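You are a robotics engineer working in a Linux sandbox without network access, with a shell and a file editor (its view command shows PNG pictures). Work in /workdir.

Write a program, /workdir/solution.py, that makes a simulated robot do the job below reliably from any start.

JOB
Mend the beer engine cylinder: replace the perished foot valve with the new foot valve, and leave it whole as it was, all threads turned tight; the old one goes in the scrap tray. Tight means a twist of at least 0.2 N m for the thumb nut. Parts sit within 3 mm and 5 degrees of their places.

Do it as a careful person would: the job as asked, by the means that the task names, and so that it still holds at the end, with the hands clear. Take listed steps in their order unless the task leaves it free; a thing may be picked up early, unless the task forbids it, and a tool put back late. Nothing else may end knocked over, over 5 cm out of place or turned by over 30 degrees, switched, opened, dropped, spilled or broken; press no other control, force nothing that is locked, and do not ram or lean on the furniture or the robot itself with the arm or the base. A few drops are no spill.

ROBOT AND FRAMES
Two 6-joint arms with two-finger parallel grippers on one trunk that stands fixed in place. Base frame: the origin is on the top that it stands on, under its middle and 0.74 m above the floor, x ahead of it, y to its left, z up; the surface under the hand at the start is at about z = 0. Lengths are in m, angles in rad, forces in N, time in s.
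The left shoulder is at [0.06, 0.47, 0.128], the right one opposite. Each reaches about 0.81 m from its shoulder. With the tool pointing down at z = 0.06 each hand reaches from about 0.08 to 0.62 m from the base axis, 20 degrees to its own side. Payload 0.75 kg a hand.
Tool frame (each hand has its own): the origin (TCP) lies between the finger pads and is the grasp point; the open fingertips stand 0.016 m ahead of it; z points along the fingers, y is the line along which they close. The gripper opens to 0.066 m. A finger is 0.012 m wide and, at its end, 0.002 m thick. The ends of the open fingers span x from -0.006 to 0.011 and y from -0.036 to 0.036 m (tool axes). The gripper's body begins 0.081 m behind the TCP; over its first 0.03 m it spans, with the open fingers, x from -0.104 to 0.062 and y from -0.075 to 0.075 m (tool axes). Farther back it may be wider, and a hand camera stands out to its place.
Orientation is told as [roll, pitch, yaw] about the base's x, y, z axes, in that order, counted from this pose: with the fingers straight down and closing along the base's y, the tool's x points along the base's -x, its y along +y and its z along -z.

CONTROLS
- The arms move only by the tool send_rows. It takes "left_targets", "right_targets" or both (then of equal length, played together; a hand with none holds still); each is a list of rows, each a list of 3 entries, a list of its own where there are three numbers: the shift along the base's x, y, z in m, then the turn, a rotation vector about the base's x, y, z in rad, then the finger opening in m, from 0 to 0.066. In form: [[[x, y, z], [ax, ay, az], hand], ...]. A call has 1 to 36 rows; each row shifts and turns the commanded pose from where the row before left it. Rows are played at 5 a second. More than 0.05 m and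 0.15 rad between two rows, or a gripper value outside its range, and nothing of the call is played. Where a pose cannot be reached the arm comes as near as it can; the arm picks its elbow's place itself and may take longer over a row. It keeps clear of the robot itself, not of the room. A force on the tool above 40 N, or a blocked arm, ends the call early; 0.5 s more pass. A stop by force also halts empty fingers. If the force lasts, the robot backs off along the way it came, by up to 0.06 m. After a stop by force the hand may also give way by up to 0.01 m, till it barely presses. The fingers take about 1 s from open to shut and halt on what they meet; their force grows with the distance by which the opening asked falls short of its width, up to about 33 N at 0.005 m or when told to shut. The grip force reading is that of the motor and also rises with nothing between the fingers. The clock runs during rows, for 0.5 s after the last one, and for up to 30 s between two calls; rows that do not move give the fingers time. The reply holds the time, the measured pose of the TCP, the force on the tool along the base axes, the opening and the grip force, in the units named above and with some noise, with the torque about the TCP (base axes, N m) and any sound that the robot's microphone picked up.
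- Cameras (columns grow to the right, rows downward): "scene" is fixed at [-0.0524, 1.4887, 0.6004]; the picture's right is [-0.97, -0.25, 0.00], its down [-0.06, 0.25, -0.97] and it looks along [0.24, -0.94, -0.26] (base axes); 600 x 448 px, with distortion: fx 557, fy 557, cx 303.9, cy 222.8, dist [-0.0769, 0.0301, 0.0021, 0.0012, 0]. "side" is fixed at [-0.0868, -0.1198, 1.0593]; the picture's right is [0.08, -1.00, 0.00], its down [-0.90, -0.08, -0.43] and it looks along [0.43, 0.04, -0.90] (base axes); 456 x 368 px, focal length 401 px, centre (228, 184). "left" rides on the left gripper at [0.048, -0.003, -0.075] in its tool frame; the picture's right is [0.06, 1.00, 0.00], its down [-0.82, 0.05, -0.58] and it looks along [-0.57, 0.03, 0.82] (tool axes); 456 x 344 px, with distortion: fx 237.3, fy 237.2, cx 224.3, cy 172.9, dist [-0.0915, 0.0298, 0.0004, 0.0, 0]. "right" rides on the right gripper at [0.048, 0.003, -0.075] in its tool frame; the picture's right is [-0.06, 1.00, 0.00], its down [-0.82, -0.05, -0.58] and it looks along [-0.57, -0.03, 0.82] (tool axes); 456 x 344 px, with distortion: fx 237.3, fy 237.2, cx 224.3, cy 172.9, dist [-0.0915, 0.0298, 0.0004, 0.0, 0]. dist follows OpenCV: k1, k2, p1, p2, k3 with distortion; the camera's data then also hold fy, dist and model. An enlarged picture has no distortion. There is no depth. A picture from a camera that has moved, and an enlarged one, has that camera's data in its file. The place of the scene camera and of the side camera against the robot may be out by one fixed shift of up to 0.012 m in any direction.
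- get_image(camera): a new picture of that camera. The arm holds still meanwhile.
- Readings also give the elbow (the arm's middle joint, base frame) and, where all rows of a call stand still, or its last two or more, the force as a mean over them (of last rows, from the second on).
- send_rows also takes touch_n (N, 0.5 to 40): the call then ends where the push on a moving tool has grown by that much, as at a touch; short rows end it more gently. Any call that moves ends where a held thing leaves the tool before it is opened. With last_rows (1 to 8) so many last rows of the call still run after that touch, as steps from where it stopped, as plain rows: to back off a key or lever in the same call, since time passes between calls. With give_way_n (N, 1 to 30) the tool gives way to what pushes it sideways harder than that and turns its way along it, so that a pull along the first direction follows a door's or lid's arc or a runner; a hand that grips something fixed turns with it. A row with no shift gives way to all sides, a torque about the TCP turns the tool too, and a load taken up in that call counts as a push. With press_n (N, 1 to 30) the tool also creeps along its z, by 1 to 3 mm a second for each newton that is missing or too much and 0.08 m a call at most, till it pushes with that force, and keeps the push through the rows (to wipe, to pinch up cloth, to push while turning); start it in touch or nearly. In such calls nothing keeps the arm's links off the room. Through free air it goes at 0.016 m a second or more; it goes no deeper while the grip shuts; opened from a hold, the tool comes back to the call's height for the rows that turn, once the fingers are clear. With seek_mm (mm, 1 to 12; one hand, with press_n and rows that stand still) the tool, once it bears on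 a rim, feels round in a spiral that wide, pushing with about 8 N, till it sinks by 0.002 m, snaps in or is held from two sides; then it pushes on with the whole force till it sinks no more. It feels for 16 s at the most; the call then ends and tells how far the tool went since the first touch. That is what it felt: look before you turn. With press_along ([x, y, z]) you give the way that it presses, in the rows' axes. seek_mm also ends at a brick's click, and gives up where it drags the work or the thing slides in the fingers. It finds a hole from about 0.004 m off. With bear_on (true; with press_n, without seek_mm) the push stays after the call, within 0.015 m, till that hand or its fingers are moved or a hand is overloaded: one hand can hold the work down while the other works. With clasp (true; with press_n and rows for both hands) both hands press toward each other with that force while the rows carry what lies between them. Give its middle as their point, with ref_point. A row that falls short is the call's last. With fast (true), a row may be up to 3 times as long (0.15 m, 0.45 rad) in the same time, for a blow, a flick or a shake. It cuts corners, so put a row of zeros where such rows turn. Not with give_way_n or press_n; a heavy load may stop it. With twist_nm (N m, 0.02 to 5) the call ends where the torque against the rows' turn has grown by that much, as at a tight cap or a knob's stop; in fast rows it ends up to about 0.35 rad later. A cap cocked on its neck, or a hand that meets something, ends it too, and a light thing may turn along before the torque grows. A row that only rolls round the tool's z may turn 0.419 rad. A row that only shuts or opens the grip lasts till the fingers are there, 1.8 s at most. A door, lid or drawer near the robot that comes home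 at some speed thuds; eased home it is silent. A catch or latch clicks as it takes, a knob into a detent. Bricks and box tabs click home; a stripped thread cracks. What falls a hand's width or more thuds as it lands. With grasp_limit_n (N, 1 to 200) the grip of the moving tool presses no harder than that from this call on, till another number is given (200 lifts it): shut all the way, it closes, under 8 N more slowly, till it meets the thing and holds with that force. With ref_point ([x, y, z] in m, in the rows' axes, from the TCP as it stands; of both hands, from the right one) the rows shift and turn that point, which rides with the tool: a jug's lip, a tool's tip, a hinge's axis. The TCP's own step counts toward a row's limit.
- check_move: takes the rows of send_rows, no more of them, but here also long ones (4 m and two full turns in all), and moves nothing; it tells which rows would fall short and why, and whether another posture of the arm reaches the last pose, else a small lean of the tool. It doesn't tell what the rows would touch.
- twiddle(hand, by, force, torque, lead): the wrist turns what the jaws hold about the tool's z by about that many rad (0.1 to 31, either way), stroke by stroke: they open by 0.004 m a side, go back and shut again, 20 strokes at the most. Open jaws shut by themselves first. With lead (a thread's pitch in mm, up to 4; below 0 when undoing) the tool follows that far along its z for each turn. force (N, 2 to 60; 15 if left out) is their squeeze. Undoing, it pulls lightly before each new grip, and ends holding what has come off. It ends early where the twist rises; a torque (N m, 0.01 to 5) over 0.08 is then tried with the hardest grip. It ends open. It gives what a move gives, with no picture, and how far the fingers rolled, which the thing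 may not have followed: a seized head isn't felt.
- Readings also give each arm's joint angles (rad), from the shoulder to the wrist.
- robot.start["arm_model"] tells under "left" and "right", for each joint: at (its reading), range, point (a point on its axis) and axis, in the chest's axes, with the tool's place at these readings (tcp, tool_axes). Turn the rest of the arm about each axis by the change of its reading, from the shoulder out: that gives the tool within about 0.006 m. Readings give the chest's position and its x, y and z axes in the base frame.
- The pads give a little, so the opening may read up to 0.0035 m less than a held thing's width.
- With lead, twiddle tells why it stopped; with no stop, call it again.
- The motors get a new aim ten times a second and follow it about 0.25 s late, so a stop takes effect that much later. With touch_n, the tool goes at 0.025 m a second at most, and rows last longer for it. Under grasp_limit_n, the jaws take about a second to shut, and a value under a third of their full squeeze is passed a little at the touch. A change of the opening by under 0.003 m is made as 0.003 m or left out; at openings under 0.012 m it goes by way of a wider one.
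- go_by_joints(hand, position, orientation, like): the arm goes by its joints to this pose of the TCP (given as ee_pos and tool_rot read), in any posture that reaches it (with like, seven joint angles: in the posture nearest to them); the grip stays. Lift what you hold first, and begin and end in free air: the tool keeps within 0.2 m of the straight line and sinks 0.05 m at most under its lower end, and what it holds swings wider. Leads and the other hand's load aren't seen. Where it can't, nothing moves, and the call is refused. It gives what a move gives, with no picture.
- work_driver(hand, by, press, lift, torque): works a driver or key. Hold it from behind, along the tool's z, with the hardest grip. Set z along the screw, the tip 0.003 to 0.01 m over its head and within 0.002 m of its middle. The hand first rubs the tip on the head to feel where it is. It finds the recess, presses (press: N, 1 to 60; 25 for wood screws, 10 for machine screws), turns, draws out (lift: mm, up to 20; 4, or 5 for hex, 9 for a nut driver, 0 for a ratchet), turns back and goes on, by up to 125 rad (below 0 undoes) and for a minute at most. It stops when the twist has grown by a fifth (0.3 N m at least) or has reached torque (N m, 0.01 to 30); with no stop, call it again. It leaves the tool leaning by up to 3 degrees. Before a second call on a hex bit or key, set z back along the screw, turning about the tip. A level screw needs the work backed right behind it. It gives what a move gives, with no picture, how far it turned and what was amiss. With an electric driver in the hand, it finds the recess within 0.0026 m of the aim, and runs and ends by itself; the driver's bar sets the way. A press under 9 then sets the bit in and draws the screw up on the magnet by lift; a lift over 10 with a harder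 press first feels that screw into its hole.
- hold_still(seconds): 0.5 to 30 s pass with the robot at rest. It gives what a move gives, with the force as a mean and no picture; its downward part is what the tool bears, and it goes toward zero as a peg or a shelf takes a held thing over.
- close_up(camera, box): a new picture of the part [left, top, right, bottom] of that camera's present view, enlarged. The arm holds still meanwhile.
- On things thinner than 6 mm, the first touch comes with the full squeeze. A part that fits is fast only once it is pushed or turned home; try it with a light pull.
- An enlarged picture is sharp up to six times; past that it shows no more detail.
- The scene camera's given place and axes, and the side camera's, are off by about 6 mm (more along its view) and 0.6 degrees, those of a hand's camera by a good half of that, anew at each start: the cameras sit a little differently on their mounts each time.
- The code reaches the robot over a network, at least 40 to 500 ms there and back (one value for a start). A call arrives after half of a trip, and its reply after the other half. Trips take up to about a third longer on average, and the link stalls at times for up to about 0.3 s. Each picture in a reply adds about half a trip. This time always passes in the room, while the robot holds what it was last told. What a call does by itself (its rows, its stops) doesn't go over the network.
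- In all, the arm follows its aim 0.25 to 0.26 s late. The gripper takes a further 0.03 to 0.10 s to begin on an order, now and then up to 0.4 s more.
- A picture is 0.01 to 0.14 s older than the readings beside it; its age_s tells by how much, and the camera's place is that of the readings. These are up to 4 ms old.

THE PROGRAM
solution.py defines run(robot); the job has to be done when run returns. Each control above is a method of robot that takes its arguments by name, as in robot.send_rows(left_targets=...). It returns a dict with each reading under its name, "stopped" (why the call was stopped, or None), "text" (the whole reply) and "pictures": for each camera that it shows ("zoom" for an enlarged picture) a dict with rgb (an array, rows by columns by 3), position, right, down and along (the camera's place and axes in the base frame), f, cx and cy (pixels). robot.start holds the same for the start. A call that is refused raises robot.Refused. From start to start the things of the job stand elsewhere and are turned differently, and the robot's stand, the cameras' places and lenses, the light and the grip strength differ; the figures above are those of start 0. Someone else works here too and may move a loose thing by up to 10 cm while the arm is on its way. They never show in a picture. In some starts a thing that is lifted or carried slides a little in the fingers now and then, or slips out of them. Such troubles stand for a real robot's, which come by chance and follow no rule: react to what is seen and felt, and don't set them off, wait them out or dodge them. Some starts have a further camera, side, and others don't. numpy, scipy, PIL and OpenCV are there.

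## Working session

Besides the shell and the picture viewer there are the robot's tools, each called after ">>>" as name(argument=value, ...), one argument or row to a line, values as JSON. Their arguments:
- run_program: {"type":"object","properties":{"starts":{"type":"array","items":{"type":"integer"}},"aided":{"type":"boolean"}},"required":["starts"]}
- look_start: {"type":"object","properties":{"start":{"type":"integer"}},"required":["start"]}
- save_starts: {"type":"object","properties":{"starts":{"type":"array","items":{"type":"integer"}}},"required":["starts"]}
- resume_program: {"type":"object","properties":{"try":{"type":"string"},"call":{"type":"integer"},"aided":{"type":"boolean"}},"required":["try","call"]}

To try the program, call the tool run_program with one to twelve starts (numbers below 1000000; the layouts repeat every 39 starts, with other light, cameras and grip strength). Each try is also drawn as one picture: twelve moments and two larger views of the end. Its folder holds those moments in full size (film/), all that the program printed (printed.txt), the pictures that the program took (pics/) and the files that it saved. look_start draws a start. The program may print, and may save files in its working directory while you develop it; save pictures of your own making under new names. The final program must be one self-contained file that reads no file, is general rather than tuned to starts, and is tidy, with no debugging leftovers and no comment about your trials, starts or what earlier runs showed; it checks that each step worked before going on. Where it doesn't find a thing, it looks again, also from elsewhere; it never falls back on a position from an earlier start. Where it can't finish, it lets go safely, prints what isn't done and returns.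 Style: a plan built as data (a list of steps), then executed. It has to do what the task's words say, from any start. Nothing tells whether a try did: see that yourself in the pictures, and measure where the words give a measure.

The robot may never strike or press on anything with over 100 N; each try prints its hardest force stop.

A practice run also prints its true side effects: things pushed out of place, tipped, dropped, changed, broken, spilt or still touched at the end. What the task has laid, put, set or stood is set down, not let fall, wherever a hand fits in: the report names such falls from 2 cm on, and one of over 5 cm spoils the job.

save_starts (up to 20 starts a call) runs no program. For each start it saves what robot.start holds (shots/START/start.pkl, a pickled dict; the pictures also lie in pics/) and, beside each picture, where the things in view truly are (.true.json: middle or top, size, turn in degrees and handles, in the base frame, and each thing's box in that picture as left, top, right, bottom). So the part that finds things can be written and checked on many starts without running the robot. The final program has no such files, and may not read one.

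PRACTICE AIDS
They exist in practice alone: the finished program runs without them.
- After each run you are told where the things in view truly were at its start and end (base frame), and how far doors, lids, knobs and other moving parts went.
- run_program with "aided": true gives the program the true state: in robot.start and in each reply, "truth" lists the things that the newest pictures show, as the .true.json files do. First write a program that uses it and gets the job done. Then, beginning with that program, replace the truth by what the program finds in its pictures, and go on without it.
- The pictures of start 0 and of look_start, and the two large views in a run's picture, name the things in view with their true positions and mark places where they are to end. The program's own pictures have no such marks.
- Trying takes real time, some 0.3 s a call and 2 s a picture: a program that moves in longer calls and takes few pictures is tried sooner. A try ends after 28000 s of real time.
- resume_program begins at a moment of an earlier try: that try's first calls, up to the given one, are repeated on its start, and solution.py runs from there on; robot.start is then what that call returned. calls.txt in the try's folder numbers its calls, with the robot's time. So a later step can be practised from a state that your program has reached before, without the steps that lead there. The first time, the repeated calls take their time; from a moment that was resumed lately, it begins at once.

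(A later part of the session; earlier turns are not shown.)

```bash
cd /workdir && cat src/d_arm.py src/e_bench.py src/f_hand.py
```

```text
# ---------------------------------------------------------------- the arm

JOINTS = [0, 1, 3, 4, 5, 6]


class Chain:
    """The arm's joints as the readings have them."""

    def __init__(self, model, chest):
        self.at = np.array(model["at"])[JOINTS]
        self.axes = unit(np.array(model["axis"])[JOINTS])
        self.points = np.array(model["point"])[JOINTS] + chest
        self.limits = np.array(model["range"])[JOINTS]
        self.tool = pose(np.array(model["tcp"]) + chest, Rotation.from_matrix(np.array(model["tool_axes"]).T).as_matrix())
        self.span = np.linalg.norm(np.diff(self.points[[1, 2, 4]], axis=0), axis=1).sum()
        self.wrist = apply(inv(self.tool), self.points[4])

    def frames(self, q):
        """Each joint's axis, a point on it, and the tool's pose."""
        T, axes, points = np.eye(4), [], []
        for axis, point, R in zip(self.axes, self.points, rot(self.axes * (q - self.at)[:, None])):
            axes.append(T[:3, :3] @ axis)
            points.append(apply(T, point))
            T = T @ pose(point - R @ point, R)
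        return np.array(axes), np.array(points), T @ self.tool

    def jacobian(self, q):
        axes, points, tool = self.frames(q)
        return np.vstack([np.cross(axes, tool[:3, 3] - points).T, axes.T])

    def solve(self, goal):
        """Joint angles for a tool pose with the elbow up, or None where they don't reach it with room to spare."""
        away = apply(goal, self.wrist) - self.points[1]
        if np.linalg.norm(away) > self.span - 0.008 or np.hypot(*away[:2]) < 0.11:
            return None
        heading = np.arctan2(away[1], away[0])
        q = np.array([heading * self.axes[0, 2], 0, 1.5, 0, 1.6, wrap(tool_angles(goal)[0] - heading) * self.axes[5, 2]])
        for _ in range(25):
            miss = gap_between(self.frames(q)[2], goal)
            if np.abs(miss).max() < 1e-4:
                q[5] = wrap(q[5])
                return q if (q > self.limits[:, 0] + 0.04).all() and (q < self.limits[:, 1] - 0.04).all() else None
            J = self.jacobian(q)
            q = q + np.clip(np.linalg.solve(J.T @ J + 1e-5 * np.eye(6), J.T @ miss), -0.4, 0.4)
        return None


class Calibration:
    """What lies between the readings and the truth, fitted to the hand camera's sights of the base and the fingers.

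    Its numbers: 6 joint offsets, 4 joints' give under weight, the arm's stand (3), the tool on the wrist (5),
    the camera on the tool (6), and the cylinder's base on the bench (3).
    """

    MEAN = np.r_[np.zeros(6), np.array([0.0, 0.1, 0.9, 0.3]) * DEG, np.zeros(17)]
    SPREAD = np.r_[0.02, 0.015, 0.015, 0.05, 0.03, 0.05, np.array([0.1, 0.2, 0.3, 0.3]) * DEG, 0.001, 0.003, 0.003,
                   0.0007, 0.0007, 0.001, 0.003, 0.003, [0.004] * 3, [0.006] * 3, 0.025, 0.025, 0.12]
    MOUNT, BENCH = slice(18, 24), slice(24, 27)

    def __init__(self, chain):
        self.chain, self.x = chain, self.MEAN.copy()
        self.cov = np.diag(self.SPREAD ** 2)
        self.guess = np.eye(4)
        self.sights, self.finger_sights = [], []

    @property
    def base(self):
        x, y, yaw = self.x[self.BENCH]
        return self.guess @ standing(x, y, 0, yaw)

    @property
    def mount(self):
        return nudged(np.eye(4), self.x[self.MOUNT])

    def levers(self, q):
        """The first 18 numbers' ways of moving the tool, as twists in the robot's axes."""
        axes, points, tool = self.chain.frames(q)
        weights = [(1, 0.8, (points[1] + points[2]) / 2), (2, 0.6, (points[2] + points[4]) / 2),
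                   (4, 0.4, (points[4] + points[5]) / 2), (5, 0.5, apply(tool, (-0.008, 0, -0.1)))]
        torque = [sum(np.cross(at - points[j], -9.81 * mass * UP) @ axes[j] for link, mass, at in weights if link >= j)
                  for j in range(1, 5)]
        turns = np.vstack([np.cross(points, axes).T, axes.T])
        return np.hstack([turns, turns[:, 1:5] * torque, adjoint(pose(points[1]))[:, 2:5], adjoint(tool)[:, :5]])

    def to_bench(self, levers):
        """The motion that takes a read pose to the true one, in the axes of the cylinder's base."""
        x, E = self.x, inv(self.base)
        stages = [levers[:, 10:13] @ x[10:13]]
        stages += [levers[:, j] * x[j] + (levers[:, 5 + j] * x[5 + j] if 1 <= j <= 4 else 0) for j in range(6)]
        for twist in stages + [levers[:, 13:18] @ x[13:18]]:
            shift, turn = twist[:3], twist[3:]
            E = E @ pose(shift + np.cross(turn, shift) / 2 + np.cross(turn, np.cross(turn, shift)) / 6, rot(turn))
        return E

    def camera(self, told, levers):
        return self.to_bench(levers) @ told @ self.mount

    def expect(self, told, levers):
        """The base in the camera's axes, and how the numbers move it."""
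        T = inv(self.camera(told, levers))
        return T, np.hstack([-adjoint(inv(self.base)) @ levers, -adjoint(inv(T)), np.eye(6)[:, [0, 1, 5]]])

    @staticmethod
    def wobble(T, size=1.0):
        """The covariance of what the numbers can't describe, for a thing at T in the camera's axes."""
        return doubt(T, pose((0, 0, 0.05)), [0.0004 * size] * 3, [0.002 * size] * 3)

    def solve(self):
        for _ in range(2):
            H = np.diag(self.SPREAD ** -2.0)
            g = H @ (self.MEAN - self.x)
            for k, (told, levers, fit) in enumerate(self.sights):
                T, J = self.expect(told, levers)
                newest = k == len(self.sights) - 1
                info = np.linalg.solve(np.eye(6) + fit.info @ self.wobble(T, 0.25 if newest else 1.0), fit.info)
                miss = step_between(T, fit.T)
                if not newest and k > 1:
                    info = info / (1 + miss @ info @ miss / 40)
                H += J.T @ info @ J
                g += J.T @ info @ miss
            for nominal, fit in self.finger_sights:
                T = inv(nominal @ self.mount)
                J = -adjoint(inv(T))
                H[self.MOUNT, self.MOUNT] += J.T @ fit.info @ J
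                g[self.MOUNT] += J.T @ fit.info @ step_between(T, fit.T)
            self.cov = np.linalg.inv(H)
            self.x = self.x + self.cov @ g


class Arm:
    """The left arm, moved and measured in true poses on the bench."""

    def __init__(self, robot):
        self.robot, self.reply = robot, robot.start
        self.chain = Chain(robot.start["arm_model"]["left"], np.array(robot.start["chest position"]))
        self.cal = Calibration(self.chain)
        self.asked, self.aim = OPEN, -UP
        self.play = np.array([0.006, 0.008, 0.008, 0.0025, 0.0025, 0.004])
        self.lag, self.way = np.zeros(6), np.zeros(6)

    @property
    def q(self):
        return np.array(self.reply["left_joint angles"])[JOINTS]

    @property
    def read(self):
        return pose(self.reply["left_ee_pos"], Rotation.from_euler("xyz", self.reply["left_tool_rot"]).as_matrix() @ TOOL_DOWN)

    @property
    def to_bench(self):
        return self.cal.to_bench(self.cal.levers(self.q))

    @property
    def tool(self):
        return self.to_bench @ self.read

    @property
    def waist(self):
        return apply(inv(self.cal.base), self.chain.points[0]) * (1, 1, 0)

    @property
    def opening(self):
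        return self.reply["left_opening"]

    def heading(self, place):
        away = place - self.waist
        return np.arctan2(away[1], away[0])

    def call(self, control, **arguments):
        try:
            self.reply = getattr(self.robot, control)(**arguments)
        except self.robot.Refused as refusal:
            raise Trouble(f"a move was refused ({refusal})")
        return self.reply["stopped"]

    def rows(self, steps, **options):
        """Play rows of shift and turn. A stop is a trouble unless one was asked for; returns whether that came."""
        for first in range(0, len(steps), 36):
            some = steps[first:first + 36]
            stopped = self.call("send_rows", left_targets=[[s[:3].tolist(), s[3:].tolist(), self.asked] for s in some], **options)
            if stopped:
                log("   STOP", stopped)  #D
                if "now the measured" in stopped:
                    self.aim = self.read[:3, 2]
                if "twist_nm" in options and "twist" in stopped:
                    return True
                raise Trouble(f"the arm was stopped ({stopped})")
            for step in some:
                self.aim = rot(step[3:]) @ self.aim
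        return False

    def grip(self, opening):
        self.asked = float(opening)
        self.rows([np.zeros(6)] * 2)

    def reading_for(self, goal):
        """The pose and joint angles that are read when the tool is truly at goal; None where it can't be."""
        read = inv(self.to_bench) @ goal
        for _ in range(2):
            q = self.chain.solve(read)
            if q is None:
                return None, None
            read = inv(self.cal.to_bench(self.cal.levers(q))) @ goal
        return read, q

    def turn_to(self, q):
        """About how far the tool's yaw changes on the way to these joint angles."""
        return sum((q[j] - self.q[j]) * self.chain.axes[j, 2] for j in (0, 5))

    def take_up(self, change):
        """What the joints' commands need beyond a change of their angles to get through their friction."""
        way = np.sign(change)
        moving = np.abs(change) > (0.0004, 0.0004, 0.0004, 0.001, 0.001, 0.002)
        return moving * way * np.maximum(self.play - way * self.lag, 0.0007)

    def note_lag(self, asked, moved):
        """Follow where each joint stands in its dead band, and learn the band's width from reversals."""
        self.lag = self.lag + asked - moved
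        for j in np.flatnonzero(np.abs(moved) > 0.0015):
            way = np.sign(moved[j])
            if way == -self.way[j] and abs(moved[j]) < 0.03:
                self.play[j] = np.clip(self.play[j] + 0.2 * (way * self.lag[j] - self.play[j]), 0.001, 0.016)
            self.way[j], self.lag[j] = way, way * self.play[j]
        self.lag = np.clip(self.lag, -2 * self.play, 2 * self.play)

    def go(self, goal, speed=0.15, arch=((0, 1), (0, 0)), touching=False):
        """One straight move; arch gives heights above that line at shares of its length."""
        start, turn = self.read, 0.0
        end = inv(self.to_bench) @ goal
        short = np.abs(gap_between(start, end) / (0.02, 0.02, 0.02, 0.1, 0.1, 0.1)).max() < 1
        if not short:
            end, q = self.reading_for(goal)
            if end is None:
                raise Trouble("the arm does not reach there")
            turn = self.turn_to(q)
        shares, heights = np.array(arch, float)
        rate = gap_between(*between(start, end, turn, (0.5, 0.51))) * 100
        legs = np.outer(np.diff(shares), rate) + np.outer(np.diff(heights), np.eye(6)[2])
        times = np.r_[0, np.cumsum(np.maximum(np.linalg.norm(legs[:, :3], axis=1) / (speed / 5),
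                                              np.linalg.norm(legs[:, 3:], axis=1) / 0.11) + 1e-9)]
        ticks = np.linspace(0, times[-1], int(np.ceil(times[-1])) + 1)
        path = [raised(T, height) for T, height in
                zip(between(start, end, turn, np.interp(ticks, times, shares)), np.interp(ticks, times, heights))]
        steps = [gap_between(a, b) for a, b in zip(path, path[1:])]
        J = self.chain.jacobian(self.q)
        change = np.linalg.solve(J, steps[0]) * len(steps)
        extra = self.take_up(change)
        self.rows([steps[0] + J @ extra] + steps[1:])
        if short and not touching:
            self.note_lag(change + extra, np.linalg.solve(J, gap_between(start, self.read)))
        else:
            last = change if short else np.linalg.solve(self.chain.jacobian(self.q), steps[-1]) * min(len(steps), 3)
            self.lag = np.clip(self.lag + last + extra * short, -self.play, self.play)
            self.way = np.where(np.abs(last) > 2 * self.play, np.sign(last), 0)

    def plumb(self, goal, speed=0.08):
        """Straight up or down to goal, in stages that each make up for the last one's drift."""
        height = self.tool[2, 3] - goal[2, 3]
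        for left in np.linspace(height, 0, int(abs(height) / 0.045) + 2)[1:]:
            self.go(raised(goal, left), speed)

    def trim(self, goal, point):
        """Bring a point that rides with the tool over its goal with the wrist alone, which has the least friction."""
        J, start, end = self.chain.jacobian(self.q), self.read, inv(self.to_bench) @ goal
        lever = np.vstack([(J[:3] + np.cross(J[3:].T, start[:3, :3] @ point).T)[:2], J[5]])
        miss = np.r_[(apply(end, point) - apply(start, point))[:2], gap_between(start, end)[5]]
        change = np.r_[0, 0, 0, np.linalg.solve(lever[:, 3:], miss)]
        asked = np.clip(change, -0.03, 0.03) + self.take_up(change)
        self.rows([J @ asked])
        self.note_lag(asked, np.linalg.solve(J, gap_between(start, self.read)))

    def settle(self, goal, within=0.0008, point=(0, 0, TIP_Z), speed=0.04):
        """Go to goal and correct until the point is over its place."""
        for attempt in range(8):
            miss, turn = apply(goal, point) - apply(self.tool, point), gap_between(self.tool, goal)[3:]
            if attempt < 4 and (np.hypot(*miss[:2]) > 0.002 or abs(miss[2]) > 0.0015 or np.hypot(*turn[:2]) > 0.9 * DEG):
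                self.go(goal, speed)
            elif np.hypot(*miss[:2]) > within or abs(turn[2]) > 0.002 + 12 * within:
                self.trim(goal, point)
            else:
                return

    def roll(self, angle, rise=0.0, rate=0.41, **options):
        """Turn the wrist alone; a positive angle turns clockwise, seen from above."""
        n = max(int(np.ceil(abs(angle) / rate)), 1)
        return self.rows([np.r_[UP * rise, self.aim * angle] / n] * n, **options)

    def take_aim(self):
        """Order the present pose outright, after which the commanded way of the tool's z is known."""
        read = self.read
        self.call("go_by_joints", hand="left", position=read[:3, 3].tolist(), like=np.insert(self.q, 2, 0.0).tolist(),
                  orientation=Rotation.from_matrix(read[:3, :3] @ TOOL_DOWN).as_euler("xyz").tolist())
        self.aim = read[:3, 2]


class Eye:
    """The left hand's camera."""

    def __init__(self, arm):
        self.arm = arm
        self.lens = View(arm.robot.start["pictures"]["left"])
        self.mounts = [inv(arm.read) @ self.lens.told]

    @property
    def nominal(self):
        return nudged(self.mounts[0], np.median([step_between(self.mounts[0], m) for m in self.mounts], 0))

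    @property
    def mount(self):
        return self.nominal @ self.arm.cal.mount

    def picture(self, points=None, margin=10):
        """A picture, enlarged to these points if there are any, with the camera's true pose."""
        arm = self.arm
        if points is None:
            view = View(arm.robot.get_image(camera="left")["pictures"]["left"])
        else:
            pixels = self.lens.project(apply(inv(arm.tool @ self.mount), points))
            size = np.array([self.lens.width, self.lens.height])
            lo, hi = np.clip(pixels.min(0) - margin, 0, size), np.clip(pixels.max(0) + margin, 0, size)
            half = size / 2 * np.clip(((hi - lo) / size).max(), 1 / 5, 1)
            middle = np.clip((lo + hi) / 2, half, size - half)
            box = [int(round(v)) for v in (*(middle - half), *(middle + half))]
            view = View(arm.robot.close_up(camera="left", box=box)["pictures"]["zoom"])
        if len(self.mounts) < 15:
            self.mounts.append(inv(arm.read) @ view.told)
        return view, arm.cal.camera(view.told, arm.cal.levers(arm.q))


# ---------------------------------------------------------------- the bench

CELL, HALF = 0.004, 0.6
TALL = 0.09


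def grid(middle, half, step):
    side = np.arange(-half, half + step / 2, step)
    return np.stack(np.meshgrid(middle[0] + side, middle[1] + side, [0.0], indexing="ij"), -1)[:, :, 0]


def distance_to(mask):
    return cv2.distanceTransform((~mask).astype(np.uint8), cv2.DIST_L2, 5) * CELL


class Bench:
    """Where the things are, in the axes of the cylinder's base, and the room that they leave."""

    def __init__(self):
        self.floor = grid((0, 0), HALF, CELL)
        self.bare = np.zeros(self.floor.shape[:2], bool)
        self.things, self.reliefs = {}, {}

    def note(self, name, T):
        self.things[name] = T
        self.reliefs.clear()

    def forget(self, name):
        self.reliefs.clear()
        return self.things.pop(name, None)

    def on_cylinder(self, name):
        place = self.things[name][:3, 3]
        return name == "base" or (np.hypot(*place[:2]) < 0.06 and place[2] > 0.012)

    def cells(self, points):
        return tuple(np.clip(np.round((points[:, :2] + HALF) / CELL).astype(int), 0, len(self.floor) - 1).T)

    def relief(self, margin=0.0, but=()):
        """The height of the highest thing within margin of each cell."""
        key = margin, tuple(but)
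        if key not in self.reliefs:
            if margin:
                size = 2 * round(margin / CELL) + 1
                heights = cv2.dilate(self.relief(0.0, but), cv2.getStructuringElement(cv2.MORPH_ELLIPSE, (size, size)))
            else:
                heights = np.full(self.bare.shape, -0.002, np.float32)
                for name in set(self.things) - set(but):
                    points = apply(self.things[name], KINDS[name].skin)
                    np.maximum.at(heights, self.cells(points), points[:, 2].astype(np.float32))
            self.reliefs[key] = heights
        return self.reliefs[key]

    def rise(self, points, margin, but=()):
        """How far points have to rise to be above everything within margin of them."""
        return (self.relief(margin, but)[self.cells(points)] - points[:, 2]).max()

    def room(self, points, but=()):
        """The widest of some margins that points keep from everything."""
        return next((m for m in (0.028, 0.02, 0.012, 0.008, 0.004) if self.rise(points, m, but) < 0), 0.0)

    def scan(self, view, camera, odd, covered):
        """Note which of the cells that a picture shows are bare wood."""
        seen = apply(inv(camera), self.floor)
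        pixels = view.project(seen)
        shown = view.inside(pixels, 4) & (np.linalg.norm(seen, axis=-1) < 0.6)
        shown &= sample(covered.astype(np.float32), pixels) == 0
        self.bare[shown] = sample(odd, pixels)[shown] < 0.5

    def free_place(self, name, waist):
        """The best place to stand a part: on bare wood, in easy reach, and out of the way of the work; or None."""
        part, relief = KINDS[name], self.relief(0.0, (name,))
        reach = np.linalg.norm(self.floor - waist, axis=-1)
        around = distance_to(~self.bare | (relief > 0)) - part.radius
        slack = [around - 0.03, reach - 0.23, 0.46 - reach]
        if part.skin[:, 2].max() > TALL:
            slack.append(distance_to(relief > TALL) - part.radius - 0.05)
            slack += [np.linalg.norm(self.floor - self.things[site][:3, 3], axis=-1) - 0.15
                      for site in ("base", "new valve", "tray") if site in self.things]
        else:
            slack.append(distance_to(relief > TALL) - (0.15 if len(part.tilts) > 1 else 0.1))
        score = np.minimum(np.min(slack, 0), 0.01) - 0.06 * np.linalg.norm(self.floor, axis=-1)
        score[(around < 0.012) | (reach < 0.19) | (reach > 0.52)] = -np.inf
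        return self.floor[np.unravel_index(score.argmax(), score.shape)] if np.isfinite(score.max()) else None


# ---------------------------------------------------------------- getting about

HEADROOM = 0.045


class Hand:
    """Moves the hand, and what it holds, clear of the things on the bench."""

    def __init__(self, arm, bench):
        self.arm, self.bench = arm, bench
        self.held = self.hold = self.width = None

    @property
    def load(self):
        """The held part's solids, as the fingers squash them."""
        part, way = KINDS[self.held], self.hold[1, :3]
        squash = pose(axes=np.eye(3) - np.outer(way, way) * max(1 - (self.arm.opening + 0.001) / self.width, 0))
        return [Placed(solid, squash) for solid in part.solids] if part.soft else part.solids

    def points(self, T, opening, load=True):
        """Points all over the hand and its load at T, the lower the farther they are from the fingertips."""
        points = hand_points(round(opening + 0.002, 2))
        slack = 0.07 * np.linalg.norm(points - UP * TIP_Z, axis=1)
        points = apply(T, points) - UP * slack[:, None]
        if self.held and load:
            return np.vstack([points, apply(T @ self.hold, KINDS[self.held].skin[::2])])
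        return points

    def hover(self, T, opening, least=0.0):
        """T, raised till the hand and its load are well above everything near them."""
        points = self.points(T, opening)
        return raised(T, max(self.bench.rise(points, 0.024) + 0.013, HEADROOM - points[:, 2].min(), least))

    def posture(self, T):
        """The joint angles for T, or None where the arm falls short or its links would touch something."""
        q = self.arm.reading_for(T)[1]
        if q is None:
            return None
        shoulder, elbow, wrist = apply(self.arm.to_bench, self.arm.chain.frames(q)[1][[1, 2, 4]])
        links = np.vstack([spaced((shoulder + elbow) / 2, elbow, 0.01), spaced(elbow, wrist, 0.01)])
        return q if self.bench.rise(links - UP * 0.035, 0.04, ("arm's foot",)) < 0 else None

    def choose(self, options, opening, but=()):
        """Of options, each a tool pose, a penalty and a value, the value of the one that is easiest to get at, or None."""
        ranked = []
        for T, penalty, value in options:
            room = self.bench.room(self.points(T, opening, False), but)
            roll = wrap(tool_angles(T)[0] - self.arm.heading(T[:3, 3])) * self.arm.chain.axes[5, 2]
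            if room:
                ranked.append((penalty + 0.024 / room + 0.1 * abs(roll - self.arm.q[5]) + 0.05 * roll ** 2, T, value, room))
        for _, T, value, room in sorted(ranked, key=lambda entry: entry[0]):
            if self.posture(T) is not None and self.posture(self.hover(T, opening, 0.02)) is not None:
                log(f"   choose room {room} yaw {dg(tool_angles(T)[0])} lean {dg(tool_angles(T)[1])} at {mm(T[:3, 3])}")  #D
                return value
        return None

    def rise(self):
        """Straight up into free air."""
        top = self.hover(self.arm.tool, self.arm.opening)
        if top[2, 3] > self.arm.tool[2, 3] + 0.005:
            self.arm.plumb(top)

    def arch(self, start, goal, turn, opening):
        """The heights above the straight way that clear everything on it, or None if they are out of reach."""
        shares = np.linspace(0, 1, int(np.linalg.norm(gap_between(start, goal)[:3]) / 0.015 + abs(turn) / 0.12) + 4)
        line = between(start, goal, turn, shares)
        need = np.array([self.hover(T, opening)[2, 3] for T in line])
        need[1:-1] = np.max([need[:-2], need[1:-1], need[2:]], 0)
        tops = np.minimum(np.maximum.accumulate(need), np.maximum.accumulate(need[::-1])[::-1])
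        heights = tops - [T[2, 3] for T in line]
        for T, height in list(zip(line, heights))[2:-1:3]:
            if self.posture(spin_about(raised(T, height), self.arm.heading(T[:3, 3]))) is None:
                return None
        return np.r_[0, shares, 1], np.r_[0, heights, 0]

    def route(self, goal, opening):
        """Legs over everything on the way to a goal in free air; where that is out of reach, by a nearer way."""
        arm, q = self.arm, self.posture(goal)
        if q is None:
            return None
        start, turn = arm.tool, arm.turn_to(q)
        arch = self.arch(start, goal, turn, opening)
        if arch is not None:
            return [(goal, arch)]
        yaw = tool_angles(between(start, goal, turn, [0.5])[0])[0]
        for share in (0, 1, 0.5):
            for reach in (0.33, 0.26, 0.4):
                place = arm.waist + reach * unit((start + (goal - start) * share)[:3, 3] * (1, 1, 0) - arm.waist)
                via = self.hover(pose(place, tool_axes(yaw)), opening)
                legs = [(b, self.arch(a, b, turn / 2, opening)) for a, b in ((start, via), (via, goal))]
                if self.posture(via) is not None and all(arch is not None for _, arch in legs):
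                    log("   via", mm(via[:3, 3]))  #D
                    return legs
        return None

    def reach(self, goal, opening=None):
        """Go to a goal in free air, if there is a way; returns whether there is."""
        self.rise()
        legs = self.route(goal, max(self.arm.opening, opening or 0))
        for T, arch in legs or ():
            self.arm.asked = self.arm.asked if opening is None else opening
            self.arm.go(T, arch=arch)
        return legs is not None

    def travel(self, goal, opening=None):
        if not self.reach(goal, opening):
            raise Trouble("the arm finds no way there")

    def shut(self, name, width):
        """Grip a part, and take it off the bench's list."""
        self.arm.grip(0)
        log(f"   shut on {name}: {mm(self.arm.opening)}")  #D
        if not -0.005 < self.arm.opening - width < 0.003:
            raise Trouble(f"the fingers did not get the {name}")
        hold = inv(self.arm.tool) @ self.bench.forget(name)
        gripped = apply(hold, UP * apply(inv(hold), PADS)[2])
        self.held, self.hold, self.width = name, pose((0, -gripped[1], 0)) @ hold, width

    def let_go(self, opening):
        self.bench.note(self.held, self.arm.tool @ self.hold)
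        self.held = None
        self.arm.grip(opening)


def spin_about(T, yaw):
    """The tool pose T, turned about its own z to this yaw."""
    return pose(T[:3, 3], tool_axes(yaw, tool_angles(T)[1]))
```

```bash
cd /workdir && cat src/g_sight.py src/i_plan.py tmp/dev.py
```

```text
# ---------------------------------------------------------------- looking

SIDES = ((0, 8), (65, 10), (-65, 10), (0, 24), (120, 0), (-120, 0), (0, -8))
SWEEP = ((0.18, 0.2), (0.0, 0.2), (-0.12, 0.05), (0.03, -0.15), (0.15, 0.0), (0.13, -0.22), (-0.15, -0.12))


class Lookout:
    """Finds the things with the hand's camera, and keeps the arm's calibration."""

    def __init__(self, hand):
        self.hand, self.arm, self.bench = hand, hand.arm, hand.bench
        self.eye, self.wood = Eye(hand.arm), None
        self.landmark = CYLINDER.solids

    def screens(self, camera, but=()):
        """All that may hide something from the camera, in its axes."""
        tool, hand = inv(self.eye.mount), self.hand
        bodies = [(fingers(self.arm.opening, 0.0007), tool)]
        if hand.held and hand.held not in but:
            bodies.append((hand.load, tool @ hand.hold))
        return bodies + [(KINDS[name].solids, inv(camera) @ T) for name, T in self.bench.things.items() if name not in but]

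    def stand_off(self, target, turn, lean, distance=0.33):
        """Bring the camera to where it sees target from one side; returns whether the arm gets there."""
        T = pose(axes=tool_axes(self.arm.heading(target) + turn * DEG)) @ pitched(-lean * DEG)
        ahead = self.eye.mount[:3, 3] + distance * np.array([-np.sin(18 * DEG), 0, np.cos(18 * DEG)])
        return self.hand.reach(self.hand.hover(pose(target - apply(T, ahead)) @ T, OPEN), None if self.hand.held else OPEN)

    def views(self, target, distance=0.3):
        """Stand off from target on one side after another."""
        return (True for turn, lean in SIDES if self.stand_off(target, turn, lean, distance))

    def sight(self, picture=None):
        """Correct the calibration by a sight of the cylinder's base; returns whether it was recognised."""
        cal, whole = self.arm.cal, self.landmark is CYLINDER.solids
        view, camera = picture or self.eye.picture(BASE.skin[::40], 25 if len(cal.sights) < 3 else 6)
        levers = cal.levers(self.arm.q)
        T, J = cal.expect(view.told, levers)
        others = self.screens(camera, self.bench.things if whole else ("base",))
        fit = locate(view, self.landmark, T, J @ cal.cov @ J.T + cal.wobble(T, 2), others)
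        dev_fit("sight", view, self.landmark, T, fit, others, inv(self.eye.mount))  #D
        if fit.share < 0.5 or fit.count < 40:
            return False
        cal.sights.append((view.told, levers, fit))
        cal.solve()
        return True

    def sight_fingers(self):
        """Correct the camera's place on the hand by a sight of the fingertips against bare wood."""
        arm, cal = self.arm, self.arm.cal
        arm.grip(0.035)
        view, _ = self.eye.picture(apply(arm.tool, [(0.01, y, z) for y in (-0.026, 0.026) for z in (TIP_Z, -0.012)]), 15)
        T = inv(self.eye.mount)
        A = adjoint(inv(T))
        fit = locate(view, fingers(arm.opening), T, A @ cal.cov[cal.MOUNT, cal.MOUNT] @ A.T + cal.wobble(T, 0.5))
        dev_fit("fingers", view, fingers(arm.opening), T, fit, ())  #D
        if fit.share < 0.5:
            return False
        cal.finger_sights.append((self.eye.nominal, fit))
        cal.solve()
        return True

    def find_cylinder(self):
        """Look over the bench from high up, and make the cylinder's base the origin."""
        arm, cal = self.arm, self.arm.cal
        for heading, lean in ((-55, 10), (-25, 10), (-85, 10), (-55, 25), (-55, -3)):
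            arm.go(standing(*arm.waist[:2], 0.33, heading * DEG) @ pose((0.22, 0, 0), TOOL_DOWN) @ pitched(-lean * DEG))
            view, camera = self.eye.picture()
            self.wood = np.median(view.tint[:view.height // 4], (0, 1)) if self.wood is None else self.wood
            mask, shown = view.likeness(self.wood, CYLINDER.tint), ~view.covered(self.screens(camera))
            for T in likely_poses(view, camera, mask, shown, CYLINDER, grid(camera[:3, 3], 0.45, 0.005).reshape(-1, 3), 5):
                cal.guess = T
                if self.sight((view, camera)):
                    return
                cal.guess = np.eye(4)
        raise Trouble("the cylinder was not found")

    def has_tint(self, view, kind, T, others):
        """Whether a thing that is known by its tint shows it, at T in the camera's axes."""
        if kind.tint is None:
            return True
        marks = apply(T, kind.marks)
        pixels = view.project(marks[~hidden(marks, np.zeros(3), others)])
        return sample(view.likeness(self.wood, kind.tint), pixels).sum() > 0.15 * view.inside(pixels).sum()

    def fit(self, name, guesses, picture=None, shift=0.003, turn=2.0):
        """Fit a thing at the best of some guesses and note its pose; returns whether it was recognised."""
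        kind = KINDS[name]
        view, camera = picture or self.eye.picture(np.vstack([apply(T, kind.skin[::11]) for T in guesses]), 12)
        others, fits = self.screens(camera, (name,)), []
        for T in guesses:
            lift, lean = (0.004, 5 * DEG if tilt_of(T) > 0.2 else DEG) if isinstance(kind, Part) else (0.00005, 0.01 * DEG)
            spread = doubt(T, pose(apply(T, kind.marks.mean(0))), (shift, shift, lift), (lean, lean, turn * DEG))
            fits.append(locate(view, kind.solids, inv(camera) @ T, spread, others, 3 if len(guesses) < 3 else 1))
        fit = max(fits, key=lambda fit: fit.share * fit.count / (fit.count + 20))
        dev_fit(name, view, kind.solids, inv(camera) @ guesses[[f is fit for f in fits].index(True)], fit, others, camera=camera)  #D
        if fit.share < kind.share + 0.12 * (len(guesses) > 1) or fit.count < 30 or not self.has_tint(view, kind, fit.T, others):
            return False
        self.bench.note(name, camera @ fit.T)
        return True

    def glance(self, wanted=(), around=(0, 0), half=0.45):
        """Take in all that the camera sees: the wanted things, if they are in view, and where the wood is bare."""
        view, camera = self.eye.picture()
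        for name in wanted:
            kind = KINDS[name]
            mask, shown = view.likeness(self.wood, kind.tint), ~view.covered(self.screens(camera))
            places = grid(around, half, max(0.003, kind.radius / 25)).reshape(-1, 3)
            places = places[np.linalg.norm(places - self.arm.waist, axis=1) < 0.72]
            for T in likely_poses(view, camera, mask, shown, kind, places, 3):
                shifts = [apply(T, kind.marks.mean(0)) - apply(rest, kind.marks.mean(0)) for rest in kind.rests]
                guesses = [pose(shift * (1, 1, 0)) @ rest for shift, rest in zip(shifts, kind.rests)]
                if self.fit(name, guesses, (view, camera) if kind.radius > 0.1 else None, 0.006, 6):
                    break
        self.bench.scan(view, camera, view.likeness(self.wood, None), view.covered(self.screens(camera)))
        dev_glance(self, view, camera)  #D

    def missing(self, names):
        return [name for name in names if name not in self.bench.things]

    def sweep(self, needed, least=0):
        """Look over the bench, from one side after another, till the needed things are found."""
        looks = 0
        for turn, lean in SIDES[:4]:
            for x, y in SWEEP:
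                if looks >= least and not self.missing(needed):
                    return
                if self.stand_off(np.array([x, y, 0]), turn, lean + 6, 0.36):
                    self.glance(self.missing(needed))
                    looks += 1
        if self.missing(needed):
            raise Trouble("not found: " + ", ".join(self.missing(needed)))

    def find(self, name):
        """Look for a thing that is not where it was: toppled there, round about there, then all over the bench."""
        kind, last = KINDS[name], self.bench.forget(name)
        log(f"   find {name}")  #D
        place = apply(last, kind.middle) * (1, 1, 0)
        for _ in self.views(place):
            if self.fit(name, [pose((last - rest)[:3, 3] * (1, 1, 0)) @ rest for rest in kind.rests], None, 0.005, 6):
                return
            self.glance([name], place, 0.2)
            if name in self.bench.things:
                return
        self.sweep([name])

    def confirm(self, name):
        """Look whether a thing is where it was; if it isn't, find it. Returns whether it was there."""
        T = self.bench.things[name]
        if self.fit(name, [T]):
            return np.abs(step_between(T, self.bench.things[name]) / ((0.008,) * 3 + (0.2,) * 3)).max() < 1
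        self.find(name)
        return False

    def regard_load(self):
        """Measure how the held part sits in the fingers, in which it may have slid or swung."""
        hand, part, mount = self.hand, KINDS[self.hand.held], self.eye.mount
        view, camera = self.eye.picture(apply(self.arm.tool @ hand.hold, part.skin[::7]), 16)
        others, down = self.screens(camera, (hand.held, *self.bench.things)), -self.arm.tool[2, :3]
        pads, fits = pose(PADS), []
        for swings in ((0,), (-4, 4, -9, 9, -15, 15)):
            for drop, swing in [(drop, swing) for drop in (0, 0.003, 0.006, 0.009) for swing in swings]:
                guess = pose(down * drop) @ pads @ pitched(swing * DEG) @ inv(pads) @ hand.hold
                spread = doubt(guess, pads, (0.0012, 0.0005, 0.001), np.array([0.6, 1.2, 1]) * DEG)
                fit = locate(view, hand.load, inv(mount) @ guess, spread, others, 1)
                fits.append((fit.share - 5 * drop - 0.003 * abs(swing), len(fits), fit))
            merit, _, fit = max(fits)
            if merit > part.share + 0.1:
                break
        dev_fit("held", view, hand.load, inv(mount) @ hand.hold, fit, others, camera=mount)  #D
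        log("     ", np.round([f[0] for f in fits[:10]], 2))  #D
        if fit.share < part.share:
            raise Trouble(f"the {hand.held} was not made out in the fingers")
        hand.hold = mount @ fit.T


# ---------------------------------------------------------------- the plan

PLAN = [
    (Fitter.survey, (), "find the things"),
    (Fitter.stand_up, ("new valve",), "stand the new valve upright"),
    (Fitter.unscrew, ("left nut",), "take off the left nut"),
    (Fitter.unscrew, ("right nut",), "take off the right nut"),
    (Fitter.park, ("cover",), "take off the cover"),
    (Fitter.park, ("piston",), "take out the piston"),
    (Fitter.park, ("barrel",), "take off the barrel"),
    (Fitter.park, ("cage",), "take out the valve cage"),
    (Fitter.scrap, ("old valve",), "put the perished valve in the scrap tray"),
    (Fitter.seat, ("new valve",), "fit the new valve"),
    (Fitter.seat, ("cage",), "put back the valve cage"),
    (Fitter.seat, ("barrel",), "put back the barrel"),
    (Fitter.seat, ("piston",), "put back the piston"),
    (Fitter.seat, ("cover",), "put back the cover"),
    (Fitter.screw, ("left nut",), "screw the left nut tight"),
    (Fitter.screw, ("right nut",), "screw the right nut tight"),
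    (Fitter.withdraw, (), "take the hand clear"),
]
ATTEMPTS = 4


def carry_out(fitter, step, arguments, purpose):
    """Do one step, beginning it again after a trouble; returns whether it got done."""
    for attempt in range(ATTEMPTS):
        try:
            if attempt:
                fitter.recover()
            step(fitter, *arguments)
            return True
        except Trouble as trouble:
            print(f"Trouble while trying to {purpose}: {trouble}")
            dev_trouble(fitter, trouble)  #D
    return False


def run(robot):
    fitter, first = dev_begin(robot)  #D
    fitter = Fitter(robot)  #F
    for number, (step, arguments, purpose) in enumerate(PLAN):
        if number < first: continue  #D
        if dev_step(fitter, number, purpose): return  #D
        if not carry_out(fitter, step, arguments, purpose):
            print("Not done: " + "; ".join(purpose for _, _, purpose in PLAN[number:]))
            return
    print("The cylinder is whole again with its new valve, and the old one is in the scrap tray.")
import pickle, os, time, traceback
np.set_printoptions(precision=4,suppress=True,linewidth=170)
LOG=[None]; DEV={'n':0,'pics':True}
def log(*a):
    if LOG[0] is None: LOG[0]=open('log.txt','w')
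    print(*a,file=LOG[0],flush=True)
def mm(v): return (np.array(v)*1000).round(1)
def dg(v): return np.degrees(v).round(1)
def overlay(view,items,others=(),scale=1.0):
    im=cv2.resize(np.ascontiguousarray(view.rgb[:,:,::-1]),None,fx=scale,fy=scale,interpolation=cv2.INTER_CUBIC)
    for k,(solids,T) in enumerate(items):
        P,t=outline(view,solids,T,list(others),6.0)
        for u in view.project(apply(T,P)) if len(P) else []:
            cv2.circle(im,tuple(((u+0.5)*scale-0.5).round().astype(int)),1,[(0,255,0),(255,0,255),(255,255,0),(0,0,255)][k%4],-1)
    return im
def plainview(view): return {a:b for a,b in view.__dict__.items() if a not in('slopes','tint')}
def loadview(path):
    d,k=pickle.load(open(path,'rb')); v=object.__new__(View); v.__dict__.update(d); v.slopes={}; return v,k
def dev_fit(tag,view,solids,T0,fit,others,tool=None,camera=None):
    DEV['n']+=1; n=f"{DEV['n']:03d}_{tag.replace(' ','_')}"
    if tool is not None: st=step_between(inv(T0)@tool,inv(fit.T)@tool); where=''
    elif camera is not None: st=gap_between(camera@T0,camera@fit.T); P=camera@fit.T; where=f'at {mm(P[:3,3])} tilt {dg(tilt_of(P))} yaw {dg(yaw_of(P))}'
    else: st=step_between(T0,fit.T); where=''
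    log(f'  [{n}] share {fit.share:.2f} n {fit.count} d {mm(st[:3])} {dg(st[3:])} {where}')
    if DEV['pics']:
        cv2.imwrite(n+'.jpg',overlay(view,[(solids,fit.T)],others))
        f=DEV.get('fitter')
        if f: pickle.dump((plainview(view),dict(T0=T0,T=fit.T,camera=camera,things=dict(f.bench.things),opening=f.arm.opening,mount=f.look.eye.mount,held=f.hand.held,hold=f.hand.hold,wood=f.look.wood,tool=f.arm.tool)),open(n+'.pkl','wb'))
def bench_picture(b):
    im=np.dstack([b.bare*120]*3).astype(np.uint8); r=b.relief(); im[r>0]=np.c_[0*r[r>0],80+r[r>0].clip(0,.25)*700,255+0*r[r>0]]
    return cv2.resize(im[::-1,::-1][20:-40,30:-50],None,fx=1.5,fy=1.5,interpolation=cv2.INTER_NEAREST)
def dev_glance(look,view,camera):
    DEV['n']+=1; n=f"{DEV['n']:03d}_glance"; log(f'  [{n}]')
    if DEV['pics']:
        a=view.rgb[:,:,::-1]; m=bench_picture(look.bench); cv2.imwrite(n+'.jpg',np.hstack([a,cv2.resize(m,(m.shape[1]*a.shape[0]//m.shape[0],a.shape[0]))]))
        pickle.dump((plainview(view),dict(camera=camera,things=dict(look.bench.things),opening=look.arm.opening,mount=look.eye.mount,wood=look.wood,waist=look.arm.waist)),open(n+'.pkl','wb'))
def dev_show(f,tag,goal,point=(0,0,TIP_Z)):
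    a=f.arm; r=a.reply
    log(f"   {tag} t={r['time']:.0f} off {mm(apply(a.tool,point)-apply(goal,point))} {dg(gap_between(goal,a.tool)[3:])} F {r['left_ft_force']} Tz {r['left_wrist_torque'][2]} o {mm(a.opening)} q5 {a.q[5]:.2f}")
def dev_trouble(f,t): log('TROUBLE',t,'t',f.arm.reply['time'],'call',DEV['calls'][0],'at',mm(f.arm.tool[:3,3]),[x.name+':'+str(x.lineno) for x in traceback.extract_tb(t.__traceback__)][1:])
class Counted:
    def __init__(s,r,n): s.r=r; s.start=r.start; s.Refused=r.Refused; DEV['calls']=[n]
    def __getattr__(s,k):
        def f(**a):
            DEV['calls'][0]+=1; return getattr(s.r,k)(**a)
        return f
def save_state(f,name):
    a=f.arm; c=a.cal
    d=dict(start={k:v for k,v in DEV['start'].items() if k!='pictures'},lens=dict(DEV['start']['pictures']['left']),arm={k:getattr(a,k) for k in('asked','aim','play','lag','way')},cal=dict(x=c.x,cov=c.cov,guess=c.guess),
      sights=[(t,l,x.__dict__) for t,l,x in c.sights],fs=[(t,x.__dict__) for t,x in c.finger_sights],things=f.bench.things,bare=f.bench.bare,held=f.hand.held,hold=f.hand.hold,width=f.hand.width,
      wood=f.look.wood,whole=f.look.landmark is CYLINDER.solids,mounts=f.look.eye.mounts,calls=DEV['calls'][0],n=DEV['n'],extra={k:v for k,v in f.__dict__.items() if k not in('arm','bench','hand','look')})
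    pickle.dump(d,open(name,'wb'))
def dev_begin(robot):
    if not RESUME:
        DEV['start']=robot.start; f=DEV['fitter']=Fitter(Counted(robot,0)); return f,0
    d=pickle.load(open(f'/workdir/runs/{RESUME[0]}/S{RESUME[1]:02d}.state','rb')); r=Counted(robot,d['calls']); DEV['n']=d['n']
    r.start=DEV['start']={**d['start'],'pictures':{'left':d['lens']}}; f=DEV['fitter']=Fitter(r); a=f.arm
    a.__dict__.update(d['arm']); a.cal.__dict__.update(d['cal']); a.cal.sights=[(t,l,Fit(**x)) for t,l,x in d['sights']]; a.cal.finger_sights=[(t,Fit(**x)) for t,x in d['fs']]
    f.bench.things=d['things']; f.bench.bare=d['bare']; f.hand.held=d['held']; f.hand.hold=d['hold']; f.hand.width=d.get('width'); f.look.wood=d['wood']; f.look.eye.mounts=d['mounts']; f.__dict__.update(d['extra'])
    if not d['whole']: f.look.landmark=BASE.solids
    a.reply=robot.start
    if 'left_ee_pos' not in a.reply: a.call('hold_still',seconds=0.5)
    return f,RESUME[1]
def dev_step(f,number,purpose):
    log(f"STEP {number} {purpose} t={f.arm.reply['time']:.0f} call {DEV['calls'][0]} cpu {time.process_time():.0f}")
    if number and DEV['pics']: save_state(f,f'S{number:02d}.state')
    if number in HOOKS: return HOOKS[number](f)
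    return number==LAST
RESUME=None; LAST=99; HOOKS={}
```

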